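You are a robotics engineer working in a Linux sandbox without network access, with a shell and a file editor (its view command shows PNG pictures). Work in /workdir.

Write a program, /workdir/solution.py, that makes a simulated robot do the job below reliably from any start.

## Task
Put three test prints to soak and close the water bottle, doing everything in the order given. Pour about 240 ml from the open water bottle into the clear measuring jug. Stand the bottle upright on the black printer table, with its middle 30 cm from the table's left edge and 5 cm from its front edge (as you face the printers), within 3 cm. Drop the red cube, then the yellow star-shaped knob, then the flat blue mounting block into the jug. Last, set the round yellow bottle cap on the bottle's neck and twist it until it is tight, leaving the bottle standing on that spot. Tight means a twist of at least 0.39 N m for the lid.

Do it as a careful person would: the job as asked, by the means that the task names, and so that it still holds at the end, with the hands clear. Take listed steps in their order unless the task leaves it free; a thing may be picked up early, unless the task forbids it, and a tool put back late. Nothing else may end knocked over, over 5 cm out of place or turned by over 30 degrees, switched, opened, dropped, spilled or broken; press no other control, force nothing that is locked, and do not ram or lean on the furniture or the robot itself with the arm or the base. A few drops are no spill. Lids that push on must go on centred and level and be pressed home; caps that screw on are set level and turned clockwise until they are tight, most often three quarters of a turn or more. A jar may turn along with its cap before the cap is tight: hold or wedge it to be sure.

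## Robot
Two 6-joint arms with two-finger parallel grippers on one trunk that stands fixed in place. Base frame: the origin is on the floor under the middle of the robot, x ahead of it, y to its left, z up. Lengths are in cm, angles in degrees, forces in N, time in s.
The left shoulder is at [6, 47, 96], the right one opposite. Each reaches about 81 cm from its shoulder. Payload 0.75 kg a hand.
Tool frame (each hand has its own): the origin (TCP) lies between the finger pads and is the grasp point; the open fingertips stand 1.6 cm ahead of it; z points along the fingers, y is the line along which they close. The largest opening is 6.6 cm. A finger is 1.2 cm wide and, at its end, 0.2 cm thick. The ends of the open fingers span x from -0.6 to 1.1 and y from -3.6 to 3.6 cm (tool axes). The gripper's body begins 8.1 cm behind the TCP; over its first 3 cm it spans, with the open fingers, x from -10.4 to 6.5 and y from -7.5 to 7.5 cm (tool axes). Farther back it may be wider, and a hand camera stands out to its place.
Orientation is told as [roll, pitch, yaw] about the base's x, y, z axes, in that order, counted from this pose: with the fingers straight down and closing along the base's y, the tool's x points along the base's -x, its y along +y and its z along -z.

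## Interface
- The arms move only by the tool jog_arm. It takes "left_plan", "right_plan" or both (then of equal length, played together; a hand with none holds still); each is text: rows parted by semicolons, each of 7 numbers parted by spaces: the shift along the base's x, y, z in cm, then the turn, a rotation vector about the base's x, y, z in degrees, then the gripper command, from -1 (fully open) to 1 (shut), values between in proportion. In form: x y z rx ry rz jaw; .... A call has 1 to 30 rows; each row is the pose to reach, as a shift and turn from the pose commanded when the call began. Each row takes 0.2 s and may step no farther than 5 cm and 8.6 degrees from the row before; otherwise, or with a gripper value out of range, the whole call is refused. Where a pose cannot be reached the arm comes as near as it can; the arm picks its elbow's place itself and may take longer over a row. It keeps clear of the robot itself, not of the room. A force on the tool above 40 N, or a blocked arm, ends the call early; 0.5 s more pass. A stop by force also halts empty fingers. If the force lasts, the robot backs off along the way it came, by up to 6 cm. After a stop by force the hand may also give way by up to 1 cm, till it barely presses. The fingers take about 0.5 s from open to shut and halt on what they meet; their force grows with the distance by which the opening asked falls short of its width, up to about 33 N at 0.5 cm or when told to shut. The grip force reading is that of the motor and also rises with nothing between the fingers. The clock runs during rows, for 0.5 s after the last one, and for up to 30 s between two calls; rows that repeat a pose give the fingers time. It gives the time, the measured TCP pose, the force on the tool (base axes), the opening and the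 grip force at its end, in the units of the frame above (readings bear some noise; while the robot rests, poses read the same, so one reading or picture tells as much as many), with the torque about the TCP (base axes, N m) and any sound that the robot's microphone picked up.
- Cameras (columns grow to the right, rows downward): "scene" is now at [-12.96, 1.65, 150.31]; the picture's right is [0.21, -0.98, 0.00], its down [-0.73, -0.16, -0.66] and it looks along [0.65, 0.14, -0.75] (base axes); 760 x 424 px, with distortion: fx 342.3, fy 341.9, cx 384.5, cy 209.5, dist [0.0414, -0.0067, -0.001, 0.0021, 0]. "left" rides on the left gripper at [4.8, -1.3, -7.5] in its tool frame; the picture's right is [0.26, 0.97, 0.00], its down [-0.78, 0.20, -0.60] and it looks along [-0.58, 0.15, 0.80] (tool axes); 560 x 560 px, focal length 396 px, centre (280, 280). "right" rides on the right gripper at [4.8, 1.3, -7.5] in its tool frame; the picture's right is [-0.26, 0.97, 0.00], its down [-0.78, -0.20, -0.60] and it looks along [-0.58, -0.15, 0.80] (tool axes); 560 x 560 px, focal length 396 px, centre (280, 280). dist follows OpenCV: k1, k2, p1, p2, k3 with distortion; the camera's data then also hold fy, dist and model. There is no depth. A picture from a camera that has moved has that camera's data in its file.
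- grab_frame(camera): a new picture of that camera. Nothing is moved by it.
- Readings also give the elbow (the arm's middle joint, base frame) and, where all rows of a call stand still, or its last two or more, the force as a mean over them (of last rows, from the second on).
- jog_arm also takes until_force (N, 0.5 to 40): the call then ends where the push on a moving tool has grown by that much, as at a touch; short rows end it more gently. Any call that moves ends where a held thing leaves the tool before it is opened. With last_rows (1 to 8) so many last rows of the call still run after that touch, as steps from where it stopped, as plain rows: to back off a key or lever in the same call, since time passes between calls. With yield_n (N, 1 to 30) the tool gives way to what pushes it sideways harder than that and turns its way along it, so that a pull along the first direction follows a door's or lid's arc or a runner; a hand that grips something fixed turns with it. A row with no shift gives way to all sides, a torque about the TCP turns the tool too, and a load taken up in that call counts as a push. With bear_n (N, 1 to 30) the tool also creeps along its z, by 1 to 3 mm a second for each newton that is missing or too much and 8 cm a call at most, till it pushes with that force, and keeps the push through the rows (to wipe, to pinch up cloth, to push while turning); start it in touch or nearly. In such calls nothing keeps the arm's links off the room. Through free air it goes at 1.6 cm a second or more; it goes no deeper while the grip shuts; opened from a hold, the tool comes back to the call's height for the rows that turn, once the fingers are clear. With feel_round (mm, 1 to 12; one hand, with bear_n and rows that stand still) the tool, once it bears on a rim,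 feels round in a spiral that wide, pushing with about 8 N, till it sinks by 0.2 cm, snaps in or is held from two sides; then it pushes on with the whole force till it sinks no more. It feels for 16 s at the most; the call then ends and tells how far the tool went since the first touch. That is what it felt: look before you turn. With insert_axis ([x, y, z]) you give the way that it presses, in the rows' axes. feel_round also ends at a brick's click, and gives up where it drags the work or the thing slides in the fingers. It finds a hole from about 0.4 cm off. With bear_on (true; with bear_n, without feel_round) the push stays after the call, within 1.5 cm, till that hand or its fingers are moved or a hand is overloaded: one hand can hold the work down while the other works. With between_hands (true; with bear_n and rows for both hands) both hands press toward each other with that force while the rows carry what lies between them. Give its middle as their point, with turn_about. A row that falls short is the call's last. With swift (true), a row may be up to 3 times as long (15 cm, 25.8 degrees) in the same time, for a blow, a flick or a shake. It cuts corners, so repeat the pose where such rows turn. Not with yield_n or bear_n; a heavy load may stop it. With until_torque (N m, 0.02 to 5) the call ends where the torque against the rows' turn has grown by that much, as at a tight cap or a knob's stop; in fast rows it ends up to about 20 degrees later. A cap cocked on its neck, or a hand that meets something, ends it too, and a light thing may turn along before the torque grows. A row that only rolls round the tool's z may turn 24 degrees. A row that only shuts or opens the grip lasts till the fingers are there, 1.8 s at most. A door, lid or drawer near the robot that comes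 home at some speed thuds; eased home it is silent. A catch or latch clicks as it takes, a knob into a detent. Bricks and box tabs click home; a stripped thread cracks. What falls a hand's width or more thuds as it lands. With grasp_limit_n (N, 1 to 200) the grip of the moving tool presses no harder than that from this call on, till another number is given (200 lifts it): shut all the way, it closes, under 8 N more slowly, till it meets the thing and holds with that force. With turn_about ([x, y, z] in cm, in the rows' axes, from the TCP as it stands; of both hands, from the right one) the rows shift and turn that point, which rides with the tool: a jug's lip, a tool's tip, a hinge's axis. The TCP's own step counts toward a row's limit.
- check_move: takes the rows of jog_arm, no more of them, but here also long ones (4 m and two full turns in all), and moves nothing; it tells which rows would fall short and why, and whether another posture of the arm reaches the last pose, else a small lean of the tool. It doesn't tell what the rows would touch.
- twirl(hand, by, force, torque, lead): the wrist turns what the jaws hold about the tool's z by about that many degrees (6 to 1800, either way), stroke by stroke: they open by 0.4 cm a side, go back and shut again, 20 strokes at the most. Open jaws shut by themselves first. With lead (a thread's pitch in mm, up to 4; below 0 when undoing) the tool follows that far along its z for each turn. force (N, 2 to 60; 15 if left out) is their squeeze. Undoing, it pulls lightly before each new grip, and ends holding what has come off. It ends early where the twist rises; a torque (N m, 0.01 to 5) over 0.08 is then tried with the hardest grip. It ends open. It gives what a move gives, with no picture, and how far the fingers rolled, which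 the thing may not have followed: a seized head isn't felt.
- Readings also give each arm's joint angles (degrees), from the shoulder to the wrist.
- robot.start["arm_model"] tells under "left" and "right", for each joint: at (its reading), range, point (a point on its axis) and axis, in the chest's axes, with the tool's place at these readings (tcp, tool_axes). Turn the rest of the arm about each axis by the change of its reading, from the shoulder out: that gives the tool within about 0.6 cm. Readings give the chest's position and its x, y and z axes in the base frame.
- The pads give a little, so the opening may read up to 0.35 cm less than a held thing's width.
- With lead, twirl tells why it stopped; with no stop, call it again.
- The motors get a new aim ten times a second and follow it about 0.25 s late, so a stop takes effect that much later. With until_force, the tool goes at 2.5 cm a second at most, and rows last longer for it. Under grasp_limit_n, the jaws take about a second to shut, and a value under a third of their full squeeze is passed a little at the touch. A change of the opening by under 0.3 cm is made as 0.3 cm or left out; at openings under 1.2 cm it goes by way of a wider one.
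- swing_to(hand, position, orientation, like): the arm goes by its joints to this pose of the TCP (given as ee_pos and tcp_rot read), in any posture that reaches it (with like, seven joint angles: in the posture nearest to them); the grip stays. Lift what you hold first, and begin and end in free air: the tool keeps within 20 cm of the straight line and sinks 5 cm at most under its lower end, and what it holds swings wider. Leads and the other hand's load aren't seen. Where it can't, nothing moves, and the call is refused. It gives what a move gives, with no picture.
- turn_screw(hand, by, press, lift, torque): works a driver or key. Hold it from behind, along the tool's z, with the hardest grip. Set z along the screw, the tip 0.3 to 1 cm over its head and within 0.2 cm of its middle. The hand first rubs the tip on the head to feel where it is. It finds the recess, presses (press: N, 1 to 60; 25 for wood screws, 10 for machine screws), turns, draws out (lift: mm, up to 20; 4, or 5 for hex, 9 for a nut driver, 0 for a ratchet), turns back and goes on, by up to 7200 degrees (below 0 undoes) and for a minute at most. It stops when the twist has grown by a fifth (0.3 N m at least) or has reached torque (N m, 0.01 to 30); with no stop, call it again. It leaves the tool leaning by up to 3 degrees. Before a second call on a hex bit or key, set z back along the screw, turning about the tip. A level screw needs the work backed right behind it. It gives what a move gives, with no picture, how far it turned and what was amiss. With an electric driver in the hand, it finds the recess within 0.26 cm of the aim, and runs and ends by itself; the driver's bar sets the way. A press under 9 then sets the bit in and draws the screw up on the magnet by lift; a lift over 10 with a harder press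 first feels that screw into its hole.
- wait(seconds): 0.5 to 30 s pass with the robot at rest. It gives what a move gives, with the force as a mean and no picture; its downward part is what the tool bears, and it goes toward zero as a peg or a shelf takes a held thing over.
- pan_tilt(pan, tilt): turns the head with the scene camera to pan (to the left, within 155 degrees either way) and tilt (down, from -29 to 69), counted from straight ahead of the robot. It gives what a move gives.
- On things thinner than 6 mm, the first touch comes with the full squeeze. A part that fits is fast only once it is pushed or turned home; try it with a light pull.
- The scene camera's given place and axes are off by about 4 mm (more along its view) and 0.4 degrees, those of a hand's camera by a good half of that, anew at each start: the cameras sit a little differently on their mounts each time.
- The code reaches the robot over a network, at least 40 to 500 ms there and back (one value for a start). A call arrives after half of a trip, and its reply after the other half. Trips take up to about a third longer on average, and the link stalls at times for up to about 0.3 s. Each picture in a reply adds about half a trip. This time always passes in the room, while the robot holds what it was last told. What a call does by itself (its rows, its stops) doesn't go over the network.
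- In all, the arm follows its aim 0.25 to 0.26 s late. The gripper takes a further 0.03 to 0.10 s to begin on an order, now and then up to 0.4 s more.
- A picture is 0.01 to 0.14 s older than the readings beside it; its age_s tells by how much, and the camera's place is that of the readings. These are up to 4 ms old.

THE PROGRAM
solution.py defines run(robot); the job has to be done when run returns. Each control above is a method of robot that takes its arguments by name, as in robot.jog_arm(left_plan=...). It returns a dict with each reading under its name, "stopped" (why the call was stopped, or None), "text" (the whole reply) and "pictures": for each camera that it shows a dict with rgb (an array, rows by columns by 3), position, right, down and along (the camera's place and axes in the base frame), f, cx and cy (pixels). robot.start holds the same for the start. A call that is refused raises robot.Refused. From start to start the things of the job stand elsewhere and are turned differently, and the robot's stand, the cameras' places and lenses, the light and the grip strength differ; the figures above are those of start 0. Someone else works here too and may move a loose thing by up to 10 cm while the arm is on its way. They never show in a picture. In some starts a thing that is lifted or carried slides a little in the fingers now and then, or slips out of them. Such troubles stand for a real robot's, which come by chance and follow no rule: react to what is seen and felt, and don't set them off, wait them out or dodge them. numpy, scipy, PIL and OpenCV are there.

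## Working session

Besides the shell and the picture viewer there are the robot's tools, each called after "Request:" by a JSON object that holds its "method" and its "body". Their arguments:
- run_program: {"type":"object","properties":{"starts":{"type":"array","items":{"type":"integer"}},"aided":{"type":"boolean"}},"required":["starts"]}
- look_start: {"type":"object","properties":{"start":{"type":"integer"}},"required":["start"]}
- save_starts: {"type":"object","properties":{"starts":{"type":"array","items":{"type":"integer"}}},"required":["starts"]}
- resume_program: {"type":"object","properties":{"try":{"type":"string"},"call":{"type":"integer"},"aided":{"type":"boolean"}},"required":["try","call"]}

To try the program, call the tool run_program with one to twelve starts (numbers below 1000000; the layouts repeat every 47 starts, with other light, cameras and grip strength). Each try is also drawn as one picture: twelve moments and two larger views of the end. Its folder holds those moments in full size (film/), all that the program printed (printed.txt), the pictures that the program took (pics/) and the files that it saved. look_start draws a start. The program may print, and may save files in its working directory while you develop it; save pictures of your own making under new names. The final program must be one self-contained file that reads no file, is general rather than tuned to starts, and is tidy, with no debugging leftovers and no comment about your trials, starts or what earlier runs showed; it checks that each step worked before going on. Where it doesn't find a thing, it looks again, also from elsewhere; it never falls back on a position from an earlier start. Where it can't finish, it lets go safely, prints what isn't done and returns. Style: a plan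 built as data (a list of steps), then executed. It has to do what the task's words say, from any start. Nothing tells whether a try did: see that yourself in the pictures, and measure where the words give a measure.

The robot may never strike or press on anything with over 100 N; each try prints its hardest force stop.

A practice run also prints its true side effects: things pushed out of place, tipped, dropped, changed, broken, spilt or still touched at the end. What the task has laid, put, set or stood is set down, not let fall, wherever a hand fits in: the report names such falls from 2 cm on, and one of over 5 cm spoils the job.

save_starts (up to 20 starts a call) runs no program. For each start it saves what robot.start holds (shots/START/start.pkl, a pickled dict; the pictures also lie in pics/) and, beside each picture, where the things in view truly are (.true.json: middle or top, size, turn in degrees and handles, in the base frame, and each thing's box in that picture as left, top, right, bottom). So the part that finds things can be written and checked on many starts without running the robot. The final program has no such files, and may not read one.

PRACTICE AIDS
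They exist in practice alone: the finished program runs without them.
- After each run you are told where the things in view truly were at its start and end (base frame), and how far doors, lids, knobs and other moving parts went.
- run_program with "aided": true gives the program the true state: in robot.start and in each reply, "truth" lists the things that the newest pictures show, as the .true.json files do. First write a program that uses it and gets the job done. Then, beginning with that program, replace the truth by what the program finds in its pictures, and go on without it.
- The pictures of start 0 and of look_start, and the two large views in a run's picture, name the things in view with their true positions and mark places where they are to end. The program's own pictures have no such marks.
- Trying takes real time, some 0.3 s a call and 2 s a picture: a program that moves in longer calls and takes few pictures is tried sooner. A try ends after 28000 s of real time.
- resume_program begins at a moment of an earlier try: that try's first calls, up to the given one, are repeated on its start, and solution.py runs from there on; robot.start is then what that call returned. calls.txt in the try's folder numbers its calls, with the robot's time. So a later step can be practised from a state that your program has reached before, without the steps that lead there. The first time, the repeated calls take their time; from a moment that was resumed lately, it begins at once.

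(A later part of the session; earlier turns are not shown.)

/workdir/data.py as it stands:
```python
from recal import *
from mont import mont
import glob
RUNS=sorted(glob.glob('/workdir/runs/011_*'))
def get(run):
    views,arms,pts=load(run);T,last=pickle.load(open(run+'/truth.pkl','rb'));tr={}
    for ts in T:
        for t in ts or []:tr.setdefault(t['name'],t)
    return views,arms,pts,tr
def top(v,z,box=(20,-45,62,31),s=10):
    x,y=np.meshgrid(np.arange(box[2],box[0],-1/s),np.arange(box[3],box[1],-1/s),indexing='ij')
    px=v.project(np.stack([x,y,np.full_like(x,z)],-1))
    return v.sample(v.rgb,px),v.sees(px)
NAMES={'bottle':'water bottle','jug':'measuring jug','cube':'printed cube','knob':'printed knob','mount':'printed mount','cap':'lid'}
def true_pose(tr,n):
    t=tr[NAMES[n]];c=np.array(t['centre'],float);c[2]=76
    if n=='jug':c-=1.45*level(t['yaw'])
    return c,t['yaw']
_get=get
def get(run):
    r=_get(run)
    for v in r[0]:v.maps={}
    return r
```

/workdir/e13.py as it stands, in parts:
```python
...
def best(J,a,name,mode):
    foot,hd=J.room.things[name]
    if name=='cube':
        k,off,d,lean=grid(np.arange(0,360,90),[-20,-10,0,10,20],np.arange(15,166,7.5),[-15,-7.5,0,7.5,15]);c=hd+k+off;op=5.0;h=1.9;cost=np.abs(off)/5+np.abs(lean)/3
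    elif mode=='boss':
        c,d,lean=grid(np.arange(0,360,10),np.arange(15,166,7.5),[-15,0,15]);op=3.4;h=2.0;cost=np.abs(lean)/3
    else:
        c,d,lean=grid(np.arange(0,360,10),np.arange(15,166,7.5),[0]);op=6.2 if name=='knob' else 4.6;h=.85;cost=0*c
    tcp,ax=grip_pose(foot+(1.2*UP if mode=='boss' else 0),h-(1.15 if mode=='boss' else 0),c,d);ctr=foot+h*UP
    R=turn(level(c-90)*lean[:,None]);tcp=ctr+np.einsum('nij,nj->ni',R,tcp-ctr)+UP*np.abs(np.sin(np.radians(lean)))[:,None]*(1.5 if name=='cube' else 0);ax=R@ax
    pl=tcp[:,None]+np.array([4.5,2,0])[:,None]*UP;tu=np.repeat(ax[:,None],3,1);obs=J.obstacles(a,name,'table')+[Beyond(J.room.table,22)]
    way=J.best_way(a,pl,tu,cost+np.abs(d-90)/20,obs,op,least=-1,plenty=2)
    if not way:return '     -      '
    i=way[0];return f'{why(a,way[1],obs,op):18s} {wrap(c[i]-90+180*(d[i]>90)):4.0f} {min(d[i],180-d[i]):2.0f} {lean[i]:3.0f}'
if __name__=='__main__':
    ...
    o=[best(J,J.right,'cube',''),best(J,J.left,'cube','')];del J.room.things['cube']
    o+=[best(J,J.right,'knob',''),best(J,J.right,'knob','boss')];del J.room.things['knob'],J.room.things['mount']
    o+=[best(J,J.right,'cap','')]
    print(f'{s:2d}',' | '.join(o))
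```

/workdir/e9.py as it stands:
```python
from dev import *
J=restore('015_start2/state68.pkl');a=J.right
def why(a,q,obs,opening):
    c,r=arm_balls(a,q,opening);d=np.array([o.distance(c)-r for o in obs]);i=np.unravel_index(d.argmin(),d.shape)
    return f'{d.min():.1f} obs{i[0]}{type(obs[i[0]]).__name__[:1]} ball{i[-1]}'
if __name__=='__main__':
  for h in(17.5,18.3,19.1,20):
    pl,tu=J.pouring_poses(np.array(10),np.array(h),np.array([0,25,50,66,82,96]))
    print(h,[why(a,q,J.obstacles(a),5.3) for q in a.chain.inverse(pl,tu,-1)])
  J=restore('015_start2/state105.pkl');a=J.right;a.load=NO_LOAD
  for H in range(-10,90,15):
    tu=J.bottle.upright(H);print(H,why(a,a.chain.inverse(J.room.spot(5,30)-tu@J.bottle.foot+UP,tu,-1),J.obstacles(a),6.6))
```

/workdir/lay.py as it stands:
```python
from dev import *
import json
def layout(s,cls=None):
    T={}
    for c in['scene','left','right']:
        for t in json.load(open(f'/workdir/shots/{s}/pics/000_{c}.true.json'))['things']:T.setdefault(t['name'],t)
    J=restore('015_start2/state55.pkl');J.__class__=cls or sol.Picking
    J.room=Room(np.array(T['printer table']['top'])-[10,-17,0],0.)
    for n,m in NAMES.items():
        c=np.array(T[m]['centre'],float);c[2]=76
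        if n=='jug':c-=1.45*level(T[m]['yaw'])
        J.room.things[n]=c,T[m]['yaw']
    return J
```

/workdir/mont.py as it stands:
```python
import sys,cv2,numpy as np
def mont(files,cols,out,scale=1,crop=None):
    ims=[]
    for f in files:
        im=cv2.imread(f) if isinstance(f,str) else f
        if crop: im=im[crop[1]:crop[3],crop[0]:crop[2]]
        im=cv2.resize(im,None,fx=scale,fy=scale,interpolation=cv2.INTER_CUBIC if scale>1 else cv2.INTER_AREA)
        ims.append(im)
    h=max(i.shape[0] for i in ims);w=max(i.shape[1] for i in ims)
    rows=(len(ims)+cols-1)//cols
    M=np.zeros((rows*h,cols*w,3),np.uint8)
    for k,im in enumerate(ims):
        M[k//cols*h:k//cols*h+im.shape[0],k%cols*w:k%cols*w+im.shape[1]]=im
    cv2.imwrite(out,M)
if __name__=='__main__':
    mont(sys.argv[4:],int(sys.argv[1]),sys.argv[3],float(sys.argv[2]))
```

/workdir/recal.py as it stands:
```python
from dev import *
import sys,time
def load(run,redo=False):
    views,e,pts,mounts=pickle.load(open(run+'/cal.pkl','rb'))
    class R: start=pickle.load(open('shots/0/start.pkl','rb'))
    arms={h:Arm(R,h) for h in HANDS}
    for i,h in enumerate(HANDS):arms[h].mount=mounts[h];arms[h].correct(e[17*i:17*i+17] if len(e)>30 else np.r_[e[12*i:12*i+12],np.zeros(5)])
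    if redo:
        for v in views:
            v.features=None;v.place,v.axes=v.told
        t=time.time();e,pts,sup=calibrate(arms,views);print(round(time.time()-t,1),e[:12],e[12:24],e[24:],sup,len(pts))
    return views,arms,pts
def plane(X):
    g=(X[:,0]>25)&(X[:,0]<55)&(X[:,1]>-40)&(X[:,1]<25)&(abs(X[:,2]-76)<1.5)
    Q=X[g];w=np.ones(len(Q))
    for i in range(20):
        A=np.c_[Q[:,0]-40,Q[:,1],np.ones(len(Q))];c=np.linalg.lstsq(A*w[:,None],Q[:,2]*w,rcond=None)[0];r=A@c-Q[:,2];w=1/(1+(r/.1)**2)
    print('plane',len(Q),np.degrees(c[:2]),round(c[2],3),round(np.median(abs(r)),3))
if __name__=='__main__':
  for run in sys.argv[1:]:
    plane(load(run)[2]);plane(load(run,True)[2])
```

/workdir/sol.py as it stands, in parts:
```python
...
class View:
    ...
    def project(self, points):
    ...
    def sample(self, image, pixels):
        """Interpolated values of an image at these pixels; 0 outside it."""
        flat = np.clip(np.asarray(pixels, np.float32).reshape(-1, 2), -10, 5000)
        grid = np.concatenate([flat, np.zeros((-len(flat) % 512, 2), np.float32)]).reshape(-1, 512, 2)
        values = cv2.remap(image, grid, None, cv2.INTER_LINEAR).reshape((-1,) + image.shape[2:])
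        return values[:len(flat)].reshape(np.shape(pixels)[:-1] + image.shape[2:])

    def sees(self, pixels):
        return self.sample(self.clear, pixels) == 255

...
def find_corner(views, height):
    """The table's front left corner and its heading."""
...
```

```bash
cd /workdir && sed -e 's/k,off,d,lean=grid(np.arange(0,360,90),\[-20,-10,0,10,20\],np.arange(15,166,7.5),\[-15,-7.5,0,7.5,15\]);c=hd+k+off;op=5.0/k,off,d,lean=grid(np.arange(0,360,90),np.arange(-45,45,7.5),np.arange(15,166,7.5),[-12,0,12]);c=hd+k+off;op=5.4/' -e "s/o+=\[best(J,J.right,'knob',''),best(J,J.right,'knob','boss')\];//" -e "s/o+=\[best(J,J.right,'cap','')\]//" -e "s/{lean\[i\]:3.0f}'/{lean[i]:3.0f} {wrap(c[i]-hd,90):3.0f}'/" -e 's/for s in \[0,1,3.*\]:/for s in range(47):/' e13.py > e14.py; time python3 e14.py
```

```text
 0 0.1 obs10R ball15    22 38   0  22 | 0.1 obs10R ball15    22 38   0  22
 1 1.2 obs16R ball16   -44 82 -12 -22 | 0.9 obs9R ball26     54 82   0 -15
 2 1.9 obs16R ball5      8 52   0   0 | 1.9 obs16R ball5      8 52   0   0
 3 1.3 obs9R ball26     34 68  12  -8 | 1.3 obs9R ball26     34 68  12  -8
 4 1.8 obs10R ball32    50 52  12  -8 | 1.8 obs10R ball32    50 52  12  -8
 5 1.7 obs10R ball34    38 52 -12   8 | 1.7 obs10R ball34    38 52 -12   8
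 6 1.9 obs9R ball33    121 90 -12   0 | 2.0 obs9R ball26     46 75  12  15
 7 1.0 obs16R ball15    10 68   0   8 | 1.0 obs16R ball15    10 68   0   8
 8 1.2 obs9R ball33    138 82 -12  22 | 1.2 obs9R ball33    138 82 -12  22
 9 0.3 obs9R ball22     30 68  12 -15 | -0.3 obs10R ball20  135 60   0   0
10 1.1 obs16R ball7      8 45   0   8 | 1.1 obs16R ball7      8 45   0   8
11 1.6 obs10R ball26     0 60   0   0 | 1.6 obs10R ball26     0 60   0   0
12 2.1 obs9R ball26     68 75  12  -8 | 2.1 obs9R ball26     68 75  12  -8
13 0.6 obs9R ball31     22 30   0  22 | 0.6 obs9R ball31     22 30   0  22
14 1.1 obs10R ball32    14 68   0   8 | 1.1 obs10R ball32    14 68   0   8
15 1.3 obs16R ball15    18 75   0   8 | 1.3 obs16R ball15    18 75   0   8
16 1.6 obs16R ball5     26 52 -12  22 | 1.7 obs9R ball26     64 75  12 -30
17 1.9 obs9R ball26     38 52   0 -22 | 1.9 obs10R ball33    61 60  12   0
18 1.4 obs10R ball11    38 38 -12 -15 | 1.4 obs10R ball11    38 38 -12 -15
19 1.7 obs16R ball5      3 60   0   0 | 1.7 obs16R ball5      3 60   0   0
20 1.9 obs16R ball7     22 38 -12  22 | 1.9 obs16R ball7     22 38 -12  22
21 1.4 obs10R ball11    42 45   0 -30 | 1.3 obs10R ball34    50 52   0 -22
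22 1.6 obs0B ball36     34 38 -12   0 | 1.6 obs0B ball36     34 38 -12   0
23 2.2 obs10R ball33    64 82  12 -15 | 2.2 obs10R ball33    64 82  12 -15
24 0.5 obs10R ball7     22 30   0  22 | -0.0 obs10R ball19   15 38   0  15
25 2.0 obs10R ball22   106 82 -12  -8 | 1.9 obs10R ball32    53 75   0  30
26 1.3 obs16R ball15    18 38  12   8 | 1.3 obs16R ball15    18 38  12   8
27 1.4 obs9R ball33    -54 82 -12   0 | 1.5 obs16R ball13  -129 82   0  15
28 1.5 obs10R ball34   106 90   0  -8 | 1.6 obs10R ball32  -127 90   0  30
29 2.1 obs0B ball34     48 60  12   0 | 2.1 obs0B ball34     48 60  12   0
30 0.9 obs10R ball33    54 75  12   8 | 0.9 obs10R ball33    54 75  12   8
31 0.9 obs10R ball34   105 90 -12   0 | 0.9 obs10R ball34   105 90 -12   0
32 0.9 obs10R ball33    62 60  12 -15 | 0.8 obs10R ball32    54 60   0 -22
33      -       |      -      
34 0.6 obs9R ball31     44 30   0   8 | 0.6 obs9R ball26     44 45   0   8
35 1.9 obs0B ball34     14 75   0   0 | 1.9 obs0B ball34     14 75   0   0
36 -0.2 obs12B ball21    8 38   0   0 | -0.2 obs12B ball21    8 38   0   0
37 -0.4 obs10R ball3    32 38   0  22 | -0.9 obs10R ball7    25 45   0  15
38 1.9 obs10R ball34    34 45 -12 -38 | 1.4 obs10R ball32    64 68  12  -8
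39 2.0 obs16R ball3     28 60 -12   8 | 2.0 obs16R ball3     28 60 -12   8
40 1.4 obs9R ball26     40 52  12  -8 | 1.4 obs9R ball26     40 52  12  -8
41 -0.2 obs10R ball22  164 75   0   0 | -0.7 obs11B ball23  156 82   0  -8
42 0.1 obs12B ball33    64 68  12  -8 | 0.2 obs12B ball33    72 68  12   0
43 1.0 obs16R ball3     28 52 -12  30 | 1.0 obs10R ball32    28 68  12  30
44 -0.2 obs10R ball7    30 52   0   0 | -0.2 obs10R ball7    30 52   0   0
45 0.5 obs10R ball32    50 60   0 -22 | 0.3 obs10R ball15    27 45   0 -45
46 1.9 obs9R ball26     22 45  12  22 | 1.8 obs10R ball9     22 52  12  22
real	0m46.088s
user	0m44.837s
sys	0m0.311s
```

```bash
cd /workdir && cat > e15.py <<'P'
from data import *
ims=[]
for r in RUNS[:6]:
    views,arms,pts,tr=get(r);z=np.median(pts[:,2]);c,h=find_corner(views,z)
    x,y=np.meshgrid(np.arange(c[0]+30,c[0]-2,-.1),np.arange(c[1]+2,c[1]-62,-.1),indexing='ij');Pn=np.stack([x,y,0*x+z],-1)
    S=[]
    for v in views[1:]:
        px=v.project(Pn);im=np.log(v.sample(v.rgb,px)+6.);m=v.sees(px)
        if m[150:300,100:550].mean()<.3:continue
        ref=np.median(im[150:300,100:550][m[150:300,100:550]],0)
        S.append(np.where(m[...,None],im-ref,np.nan))
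    M=np.nanmedian(S,0);ims.append(np.clip(128+90*np.nan_to_num(M),0,255).astype(np.uint8)[...,::-1])
mont(ims,2,'v/a.png',1.3)
P
python3 e15.py 2>/dev/null
```

```text
(no output)
```

View /workdir/v/a.png

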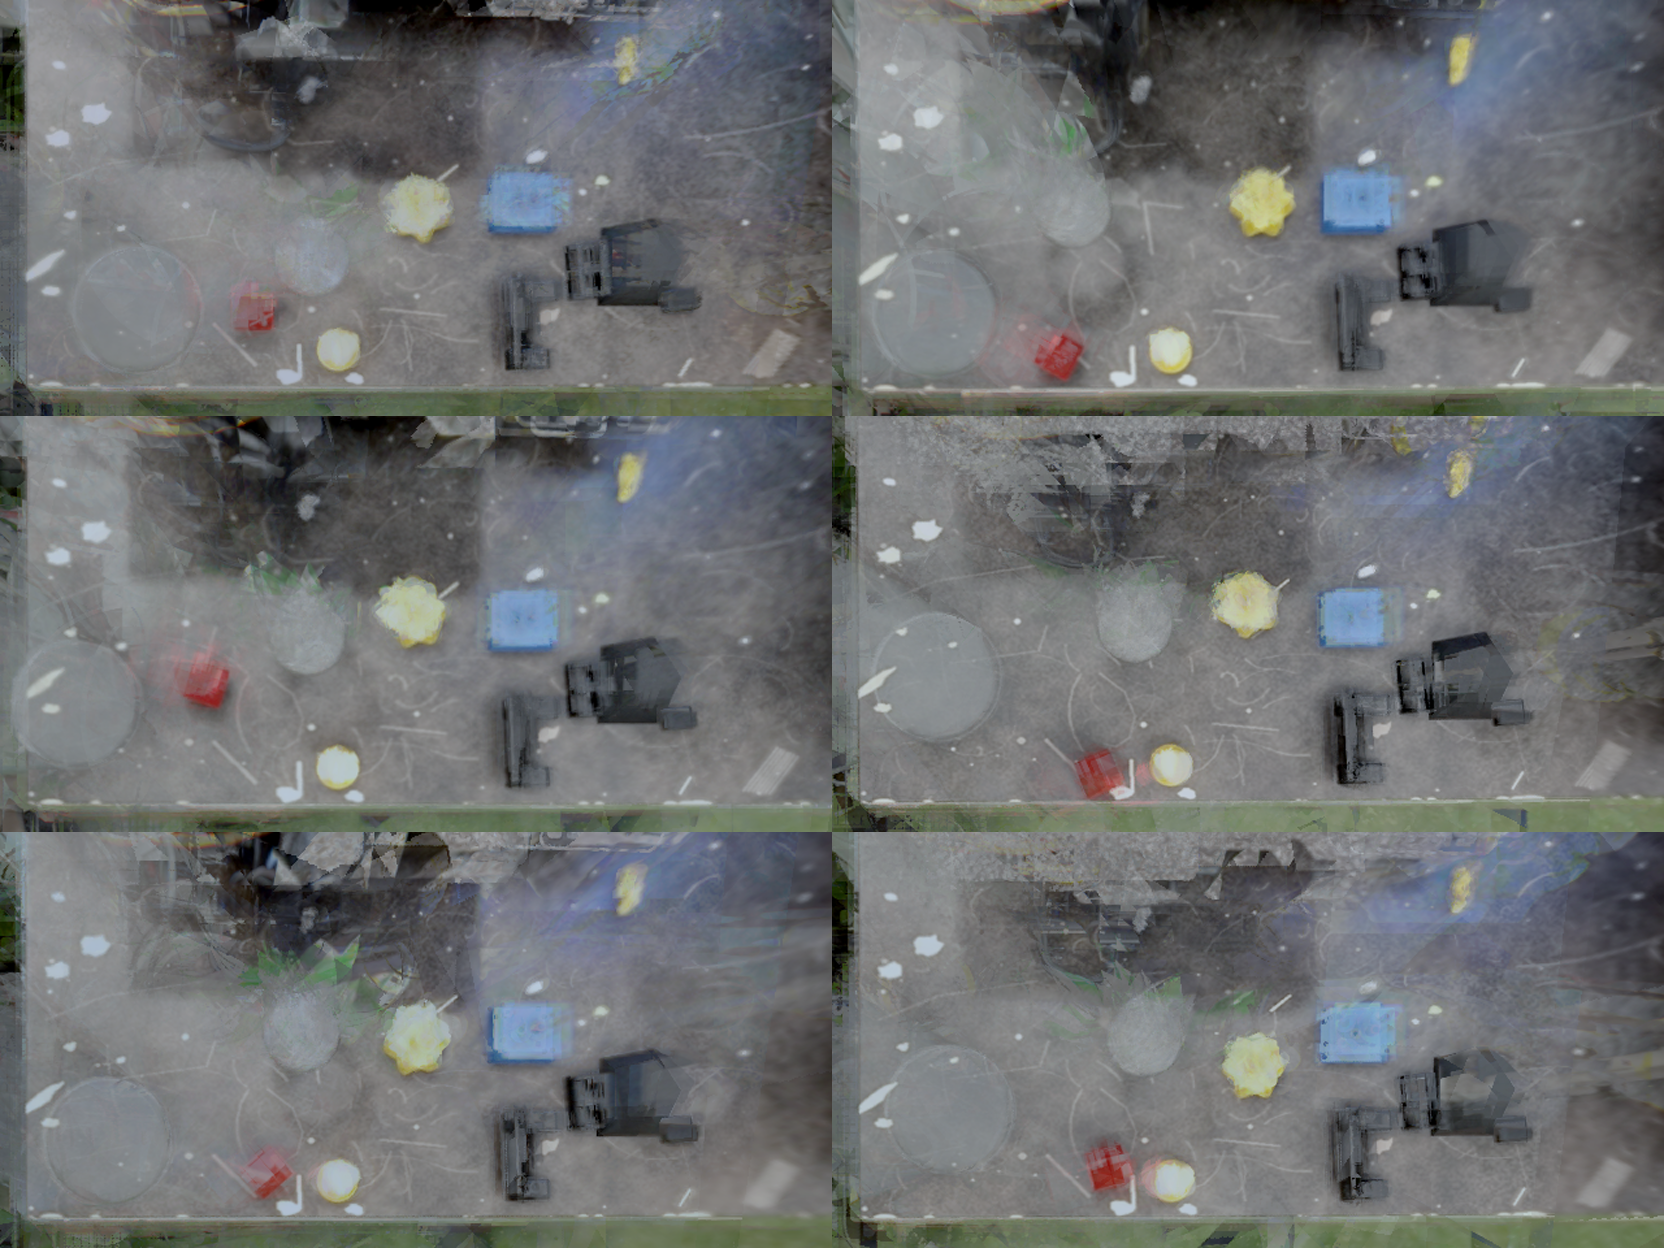

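```bash
cd /workdir; ls; wc -l src/*.py; cat src/a_geom.py src/b_view.py
```

```text
__pycache__
an.py
ba.py
build.sh
camerr.py
data.py
dev.py
e1.py
e10.py
e11.py
e12.py
e13.py
e14.py
e15.py
e2.py
e3.py
e4.py
e5.py
e6.py
e7.py
e8.py
e9.py
fit.py
lay.py
lib.py
mont.py
pics
recal.py
runs
shots
sol.py
solution.py
src
start0
sv.py
t1.py
t10.py
t11.py
t12.py
t13.py
t14.py
t15.py
t16.py
t17.py
t18.py
t19.py
t2.py
t20.py
t21.py
t22.py
t23.py
t24.py
t3.py
t4.py
t5.py
t6.py
t7.py
t8.py
t9.py
tab.py
truecams.pkl
v
  125 src/a_geom.py
  200 src/b_view.py
  232 src/c_arm.py
  141 src/d_room.py
  165 src/e_find.py
   84 src/f_gauge.py
   93 src/g_job.py
  123 src/h_pour.py
   49 src/i_pick.py
 1212 total
import copy

import cv2
import numpy as np
from scipy import ndimage, sparse
from scipy.optimize import brentq, least_squares
from scipy.sparse.csgraph import connected_components
from scipy.spatial.transform import Rotation

HANDS = ("left", "right")
UP = np.array([0.0, 0.0, 1.0])
TOOL_DOWN = np.diag([-1.0, 1.0, -1.0])


class Trouble(Exception):
    """A step could not be done."""


# ---------------------------------------------------------------- geometry (cm, degrees)

def turn(vector):
    return Rotation.from_rotvec(np.asarray(vector, float), degrees=True).as_matrix()


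def turn_vector(matrix):
    return Rotation.from_matrix(matrix).as_rotvec(degrees=True)


def about(axis, angle):
    """Rotation matrices about the x (0), y (1) or z (2) axis, for one angle or many."""
    angle = np.radians(np.asarray(angle, float))
    i, j = (axis + 1) % 3, (axis + 2) % 3
    matrix = np.zeros(angle.shape + (3, 3))
    matrix[..., axis, axis] = 1
    matrix[..., i, i] = matrix[..., j, j] = np.cos(angle)
    matrix[..., j, i] = np.sin(angle)
    matrix[..., i, j] = -np.sin(angle)
    return matrix


def tool_axes(heading, dip, roll=0.0):
    """Tool axes for fingers that point along a compass heading, dip degrees below level."""
    return about(2, heading) @ about(1, np.asarray(dip, float) - 90) @ TOOL_DOWN @ about(2, roll)


def level(heading):
    return about(2, heading)[..., 0]


def heading_of(vector):
    return np.degrees(np.arctan2(vector[..., 1], vector[..., 0]))


def norm(vector):
    return np.linalg.norm(vector, axis=-1)


def unit(vector):
    return vector / norm(vector)[..., None]


def wrap(angle, period=360.0):
    return (angle + period / 2) % period - period / 2


class Kinematics:
    """One arm: shoulder yaw and pitch, elbow, and a roll-pitch-roll wrist."""

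    JOINTS = [0, 1, 3, 4, 5, 6]

    def __init__(self, start, hand):
        model = start["arm_model"][hand]
        points = np.array(model["point"])[self.JOINTS]
        upper = points[2] - points[1]
        self.side = np.sign(model["axis"][0][2])
        self.shoulder = points[1] + np.round(start["chest position"], 1)
        self.upper, self.fore = norm(upper), norm(points[4] - points[2])
        self.hand = norm(np.array(model["tcp"]) - points[4])
        outward = upper @ level(self.side * model["at"][0])
        self.bend = np.degrees(np.arctan2(outward, upper[2])) - model["at"][1]
        self.limits = np.array(model["range"])[self.JOINTS]
        self.base = np.eye(3)

    def displaced(self, shift, lean):
        """The same arm with its base shifted, and leaning about x and y."""
        chain = copy.copy(self)
        chain.shoulder, chain.base = self.shoulder + shift, turn([*lean, 0])
        return chain

    def links(self, joints):
        """Elbow, wrist, forearm axes, TCP and tool axes."""
        q = np.moveaxis(np.asarray(joints, float), -1, 0)
        yaw = self.base @ about(2, self.side * q[0])
        elbow = self.shoulder + self.upper * (yaw @ about(1, q[1] + self.bend))[..., 2]
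        forearm = yaw @ about(1, q[1] + q[2] - 90)
        wrist = elbow + self.fore * forearm[..., 0]
        axes = forearm @ about(0, self.side * q[3]) @ about(1, q[4]) @ about(0, self.side * q[5]) @ about(1, 90)
        return elbow, wrist, forearm, wrist + self.hand * axes[..., 2], axes

    def forward(self, joints):
        return self.links(joints)[3:]

    def inverse(self, tcp, axes, bent):
        """Joint angles with the wrist bent down (1) or up (-1); NaN where out of reach."""
        reach = (tcp - self.hand * axes[..., 2] - self.shoulder) @ self.base
        span = norm(reach)
        with np.errstate(invalid="ignore"):
            lift = np.degrees(np.arccos((self.upper ** 2 + span ** 2 - self.fore ** 2) / (2 * self.upper * span)))
            drop = np.degrees(np.arccos((self.fore ** 2 + span ** 2 - self.upper ** 2) / (2 * self.fore * span)))
        rise, yaw = np.degrees(np.arcsin(reach[..., 2] / span)), heading_of(reach)
        pitch = 90 - rise - lift - self.bend
        forearm = self.base @ about(2, yaw) @ about(1, drop - rise)
        m = np.swapaxes(forearm, -1, -2) @ axes @ about(1, -90)
        wrist = np.degrees([np.arctan2(bent * m[..., 1, 0], -bent * m[..., 2, 0]),
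                            bent * np.arccos(np.clip(m[..., 0, 0], -1, 1)),
                            np.arctan2(bent * m[..., 0, 1], bent * m[..., 0, 2])])
        return np.stack([self.side * yaw, pitch, drop - rise + 90 - pitch,
                         self.side * wrist[0], wrist[1], self.side * wrist[2]], -1)

    def refine(self, tcp, axes, joints):
        """The joint angles near the given ones that put the tool at this pose."""
        def error(q):
            place, turned = self.forward(q)
            return np.r_[place - tcp, 0.1 * turn_vector(turned @ axes.T), 0.003 * (q - joints)]
        return least_squares(error, joints, method="lm").x
# ---------------------------------------------------------------- pictures and self-calibration

class View:
    """A picture with the place and axes of its camera."""

    def __init__(self, name, picture, joints=None, opening=0.0):
        self.name, self.rgb, self.joints, self.opening = name, picture["rgb"], joints, opening
        self.place = np.array(picture["position"], float)
        self.axes = Rotation.from_matrix(np.array([picture[k] for k in ("right", "down", "along")]).T).as_matrix()
        self.told = self.place, self.axes
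        self.focal = np.array([picture["f"], picture.get("fy", picture["f"])])
        self.centre = np.array([picture["cx"], picture["cy"]]) - 0.5
        self.distortion = np.array(picture.get("dist", np.zeros(5)), float)
        self.grey = cv2.cvtColor(self.rgb, cv2.COLOR_RGB2GRAY)
        self.clear = np.full(self.grey.shape, 255, np.uint8)
        self.features, self.maps = None, {}

    def project(self, points):
        local = (np.asarray(points, float) - self.place) @ self.axes
        depth = np.maximum(local[..., 2], 0.1)
        x, y = local[..., 0] / depth, local[..., 1] / depth
        if self.distortion.any():
            k1, k2, p1, p2, k3 = self.distortion
            r2 = np.minimum(x * x + y * y, 4.0)
            gain = 1 + r2 * (k1 + r2 * (k2 + r2 * k3))
            x, y = (x * gain + 2 * p1 * x * y + p2 * (r2 + 2 * x * x),
                    y * gain + 2 * p2 * x * y + p1 * (r2 + 2 * y * y))
        return np.stack([x, y], -1) * self.focal + self.centre

    def flat(self, pixels):
        """Pixels as undistorted coordinates at unit depth."""
        scaled = (np.asarray(pixels, float) - self.centre) / self.focal
        return cv2.undistortPoints(scaled.reshape(-1, 1, 2), np.eye(3), self.distortion).reshape(scaled.shape)

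    def rays(self, pixels):
        flat = self.flat(pixels)
        return unit(np.concatenate([flat, np.ones_like(flat[..., :1])], -1) @ self.axes.T)

    def at_height(self, pixels, height):
        rays = self.rays(pixels)
        return self.place + rays * ((height - self.place[2]) / np.minimum(rays[..., 2], -1e-3))[..., None]

    def sample(self, image, pixels):
        """Interpolated values of an image at these pixels; 0 outside it."""
        flat = np.clip(np.asarray(pixels, np.float32).reshape(-1, 2), -10, 5000)
        grid = np.concatenate([flat, np.zeros((-len(flat) % 512, 2), np.float32)]).reshape(-1, 512, 2)
        values = cv2.remap(image, grid, None, cv2.INTER_LINEAR).reshape((-1,) + image.shape[2:])
        return values[:len(flat)].reshape(np.shape(pixels)[:-1] + image.shape[2:])

    def sees(self, pixels):
        return self.sample(self.clear, pixels) == 255

    def cover(self, points, margin=4):
        """Marks the outline of these points as hidden."""
        ahead = points[(points - self.place) @ self.axes[:, 2] > 0.1]
        if len(ahead) > 2:
            hull = cv2.convexHull(np.clip(self.project(ahead), -3e4, 3e4).astype(np.int32))
            cv2.fillConvexPoly(self.clear, hull, 0)
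            cv2.polylines(self.clear, [hull], True, 0, 2 * margin)

    def keypoints(self):
        """SIFT points found in the picture as redrawn from straight above, where level surfaces look alike."""
        if self.features is None:
            def ground(cells):
                return np.concatenate([cells * 0.1 + [20, -45], np.full(cells.shape[:-1] + (1,), 80.0)], -1)

            pixels = self.project(ground(np.stack(np.meshgrid(np.arange(620), np.arange(760)), -1)))
            above = self.sample(cv2.GaussianBlur(self.grey, (0, 0), 0.6), pixels)
            usable = cv2.erode(self.sees(pixels).astype(np.uint8), np.ones((9, 9)))
            sift = cv2.SIFT_create(2500, contrastThreshold=0.01, enable_precise_upscale=True)
            spots = {(p.pt, p.size, p.octave) for p in sift.detect(above, usable)}
            points, marks = sift.compute(above, [cv2.KeyPoint(*pt, size, 0, 0, octave) for pt, size, octave in sorted(spots)])
            self.features = np.zeros((0, 2)), np.zeros((0, 128), np.float32)
            if len(points) > 8:
                self.features = (self.flat(self.project(ground(np.array([p.pt for p in points])))),
                                 np.sqrt(marks / np.maximum(marks.sum(1, keepdims=True), 1)))
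        return self.features


def matches(first, second):
    """Index pairs of the keypoints that two views share."""
    (flat_a, marks_a), (flat_b, marks_b) = first.keypoints(), second.keypoints()
    if min(len(flat_a), len(flat_b)) < 20:
        return []
    likeness = marks_a @ marks_b.T
    a, b = np.arange(len(flat_a)), likeness.argmax(1)
    best, mutual = likeness[a, b], likeness.argmax(0)[b] == a
    likeness[a, b] = 0
    keep = mutual & (1 - best < 0.7 * (1 - likeness.max(1)))
    a, b = a[keep], b[keep]
    if len(a) < 20:
        return []
    _, agree = cv2.findEssentialMat(flat_a[a], flat_b[b], np.eye(3), cv2.USAC_MAGSAC, 0.999, 1.2 / first.focal[0])
    if agree is None or np.count_nonzero(agree) < 20:
        return []
    return list(zip(a[agree[:, 0] > 0], b[agree[:, 0] > 0]))


def sightings(views):
    """For each sighting of a point seen in several views: view number, point number, coordinates."""
    first = np.cumsum([0] + [len(view.keypoints()[0]) for view in views])
    links = np.array([(first[i] + a, first[j] + b) for i in range(len(views)) for j in range(i)
                      for a, b in matches(views[i], views[j])]).reshape(-1, 2)
    graph = sparse.coo_matrix((np.ones(len(links)), links.T), shape=(first[-1], first[-1]))
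    point = connected_components(graph, directed=False)[1]
    view = np.repeat(np.arange(len(views)), np.diff(first))
    count = np.bincount(point)
    distinct = np.bincount(np.unique(point * len(views) + view) // len(views))
    keep = ((count > 1) & (count == distinct))[point]
    flat = np.concatenate([v.keypoints()[0] for v in views])
    return view[keep], np.unique(point[keep], return_inverse=True)[1], flat[keep]


def summed(index, values, count):
    total = np.zeros((count,) + values.shape[1:])
    np.add.at(total, index, values)
    return total


def block_matrix(rows, columns, blocks, shape):
    i, j = np.indices(blocks.shape[1:])
    i, j = rows[:, None, None] * blocks.shape[1] + i, columns[:, None, None] * blocks.shape[2] + j
    return sparse.csr_matrix((blocks.ravel(), (i.ravel(), j.ravel())), shape=shape)


def table_points(points):
    """Which of the points lie on the table top: the most crowded level plane near the front."""
    near = (points[:, 0] > 20) & (points[:, 0] < 48) & (np.abs(points[:, 1]) < 35) & (np.abs(points[:, 2] - 72) < 10)
    if near.sum() < 30:
        raise Trouble("the table top is not seen")
    heights = points[near, 2]
    top = heights[np.argmax((np.abs(heights - heights[:, None]) < 0.3).sum(1))]
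    basis, plane = np.c_[points[:, :2], np.ones(len(points))], np.array([0, 0, top])
    for band in (0.6, 0.3, 0.2, 0.15):
        on = np.abs(basis @ plane - points[:, 2]) < band
        plane = np.linalg.lstsq(basis[on & near], points[on & near, 2], rcond=None)[0]
    return on & (points[:, 0] > 20) & (points[:, 0] < 70)


def adjust_bundle(views, model_pose, spread):
    """Fits the errors of joints and camera mounts, and the views' poses, to the points they share.

    The table top is taken to be level. Returns the errors, the table's points, and how many
    sightings fit in each view."""
    cam, pt, flat = sightings(views)
    if len(pt) < 200:
        raise Trouble("the pictures share too few points")
    cams, pts, errors = len(views), pt.max() + 1, np.zeros(len(spread))
    slack = np.tile(np.repeat([0.03, np.radians(0.04)], 3), cams)
    for view in views:
        view.place, view.axes = model_pose(view, errors)

    def off_model(trial):
        poses = [model_pose(view, trial) for view in views]
        return np.concatenate([np.r_[view.place - place, np.radians(turn_vector(view.axes @ axes.T))]
                               for view, (place, axes) in zip(views, poses)]) / slack

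    on_table = np.zeros(pts, bool)
    for noise in (40, 30, 20, 12, 8, 5, 3, 2, 1.5, 1, 0.8, 0.7, 0.6, 0.6, 0.6, 0.6):
        place, axes = np.array([v.place for v in views])[cam], np.array([v.axes for v in views])[cam]
        if noise > 1:
            ray = unit(np.einsum("nij,nj->ni", axes, np.c_[flat, np.ones(len(flat))]))
            across = np.eye(3) * 1.0001 - ray[:, :, None] * ray[:, None]
            target = across @ (place + 50 * ray)[..., None]
            points = np.linalg.solve(summed(pt, across, pts), summed(pt, target, pts))[..., 0]
        if noise == 0.7:
            on_table = table_points(points) & (np.bincount(pt) > 2)
        sight = points[pt] - place
        local = np.einsum("nji,nj->ni", axes, sight)
        depth = np.maximum(local[:, 2:], 3)
        miss = 400 * (local[:, :2] / depth - flat)
        weight = ((local[:, 2] > 3) / (noise ** 2 + (miss ** 2).sum(1)))[:, None, None]
        by_point = (400 / depth)[..., None] * (axes[:, :, :2] - axes[:, :, 2:] * (local[:, :2] / depth)[:, None]).mT
        by_camera = np.concatenate([-by_point, np.cross(by_point, sight[:, None])], 2)
        level_weight = on_table / 0.06 ** 2
        lift = points[:, 2] - points[:, 2] @ on_table / max(on_table.sum(), 1)
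        point_normal = summed(pt, weight * by_point.mT @ by_point, pts) + 1e-3 * np.eye(3)
        point_normal[:, 2, 2] += level_weight
        point_pull = summed(pt, weight * by_point.mT @ miss[..., None], pts).ravel() + np.outer(level_weight * lift, UP).ravel()
        inverse = block_matrix(np.arange(pts), np.arange(pts), np.linalg.inv(point_normal), (3 * pts, 3 * pts))

        # The unknowns besides the points: the views' poses, the table's height, the errors.
        shared = sparse.vstack([block_matrix(cam, pt, weight * by_camera.mT @ by_point, (6 * cams, 3 * pts)),
                                sparse.csr_matrix(-np.outer(level_weight, UP).reshape(1, -1))])
        own = sparse.block_diag([block_matrix(cam, cam, weight * by_camera.mT @ by_camera, (6 * cams, 6 * cams)),
                                 [[level_weight.sum() + 1e-6]]])
        own_pull = np.r_[summed(cam, weight * by_camera.mT @ miss[..., None], cams).ravel(), -level_weight @ lift]
        off, split = off_model(errors), 6 * cams + 1
        by_error = np.array([off_model(errors + 0.01 * e) - off for e in np.eye(len(errors))]).T / 0.01
        tie = np.c_[np.diag(1 / slack), np.zeros(6 * cams), by_error]
        normal, pull = tie.T @ tie, tie.T @ off
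        normal[:split, :split] += (own - shared @ inverse @ shared.T).toarray()
        normal[split:, split:] += np.diag(spread ** -2.0)
        pull += np.r_[own_pull - shared @ (inverse @ point_pull), errors / spread ** 2]
        step = -np.linalg.solve(normal, pull)
        errors = errors + step[split:]
        points = points - (inverse @ (point_pull + shared.T @ step[:split])).reshape(-1, 3)
        for view, change in zip(views, step[:6 * cams].reshape(-1, 6)):
            view.place, view.axes = view.place + change[:3], turn(np.degrees(change[3:])) @ view.axes
    return errors, points[on_table], np.bincount(cam, norm(miss) < 1.2, cams)
```

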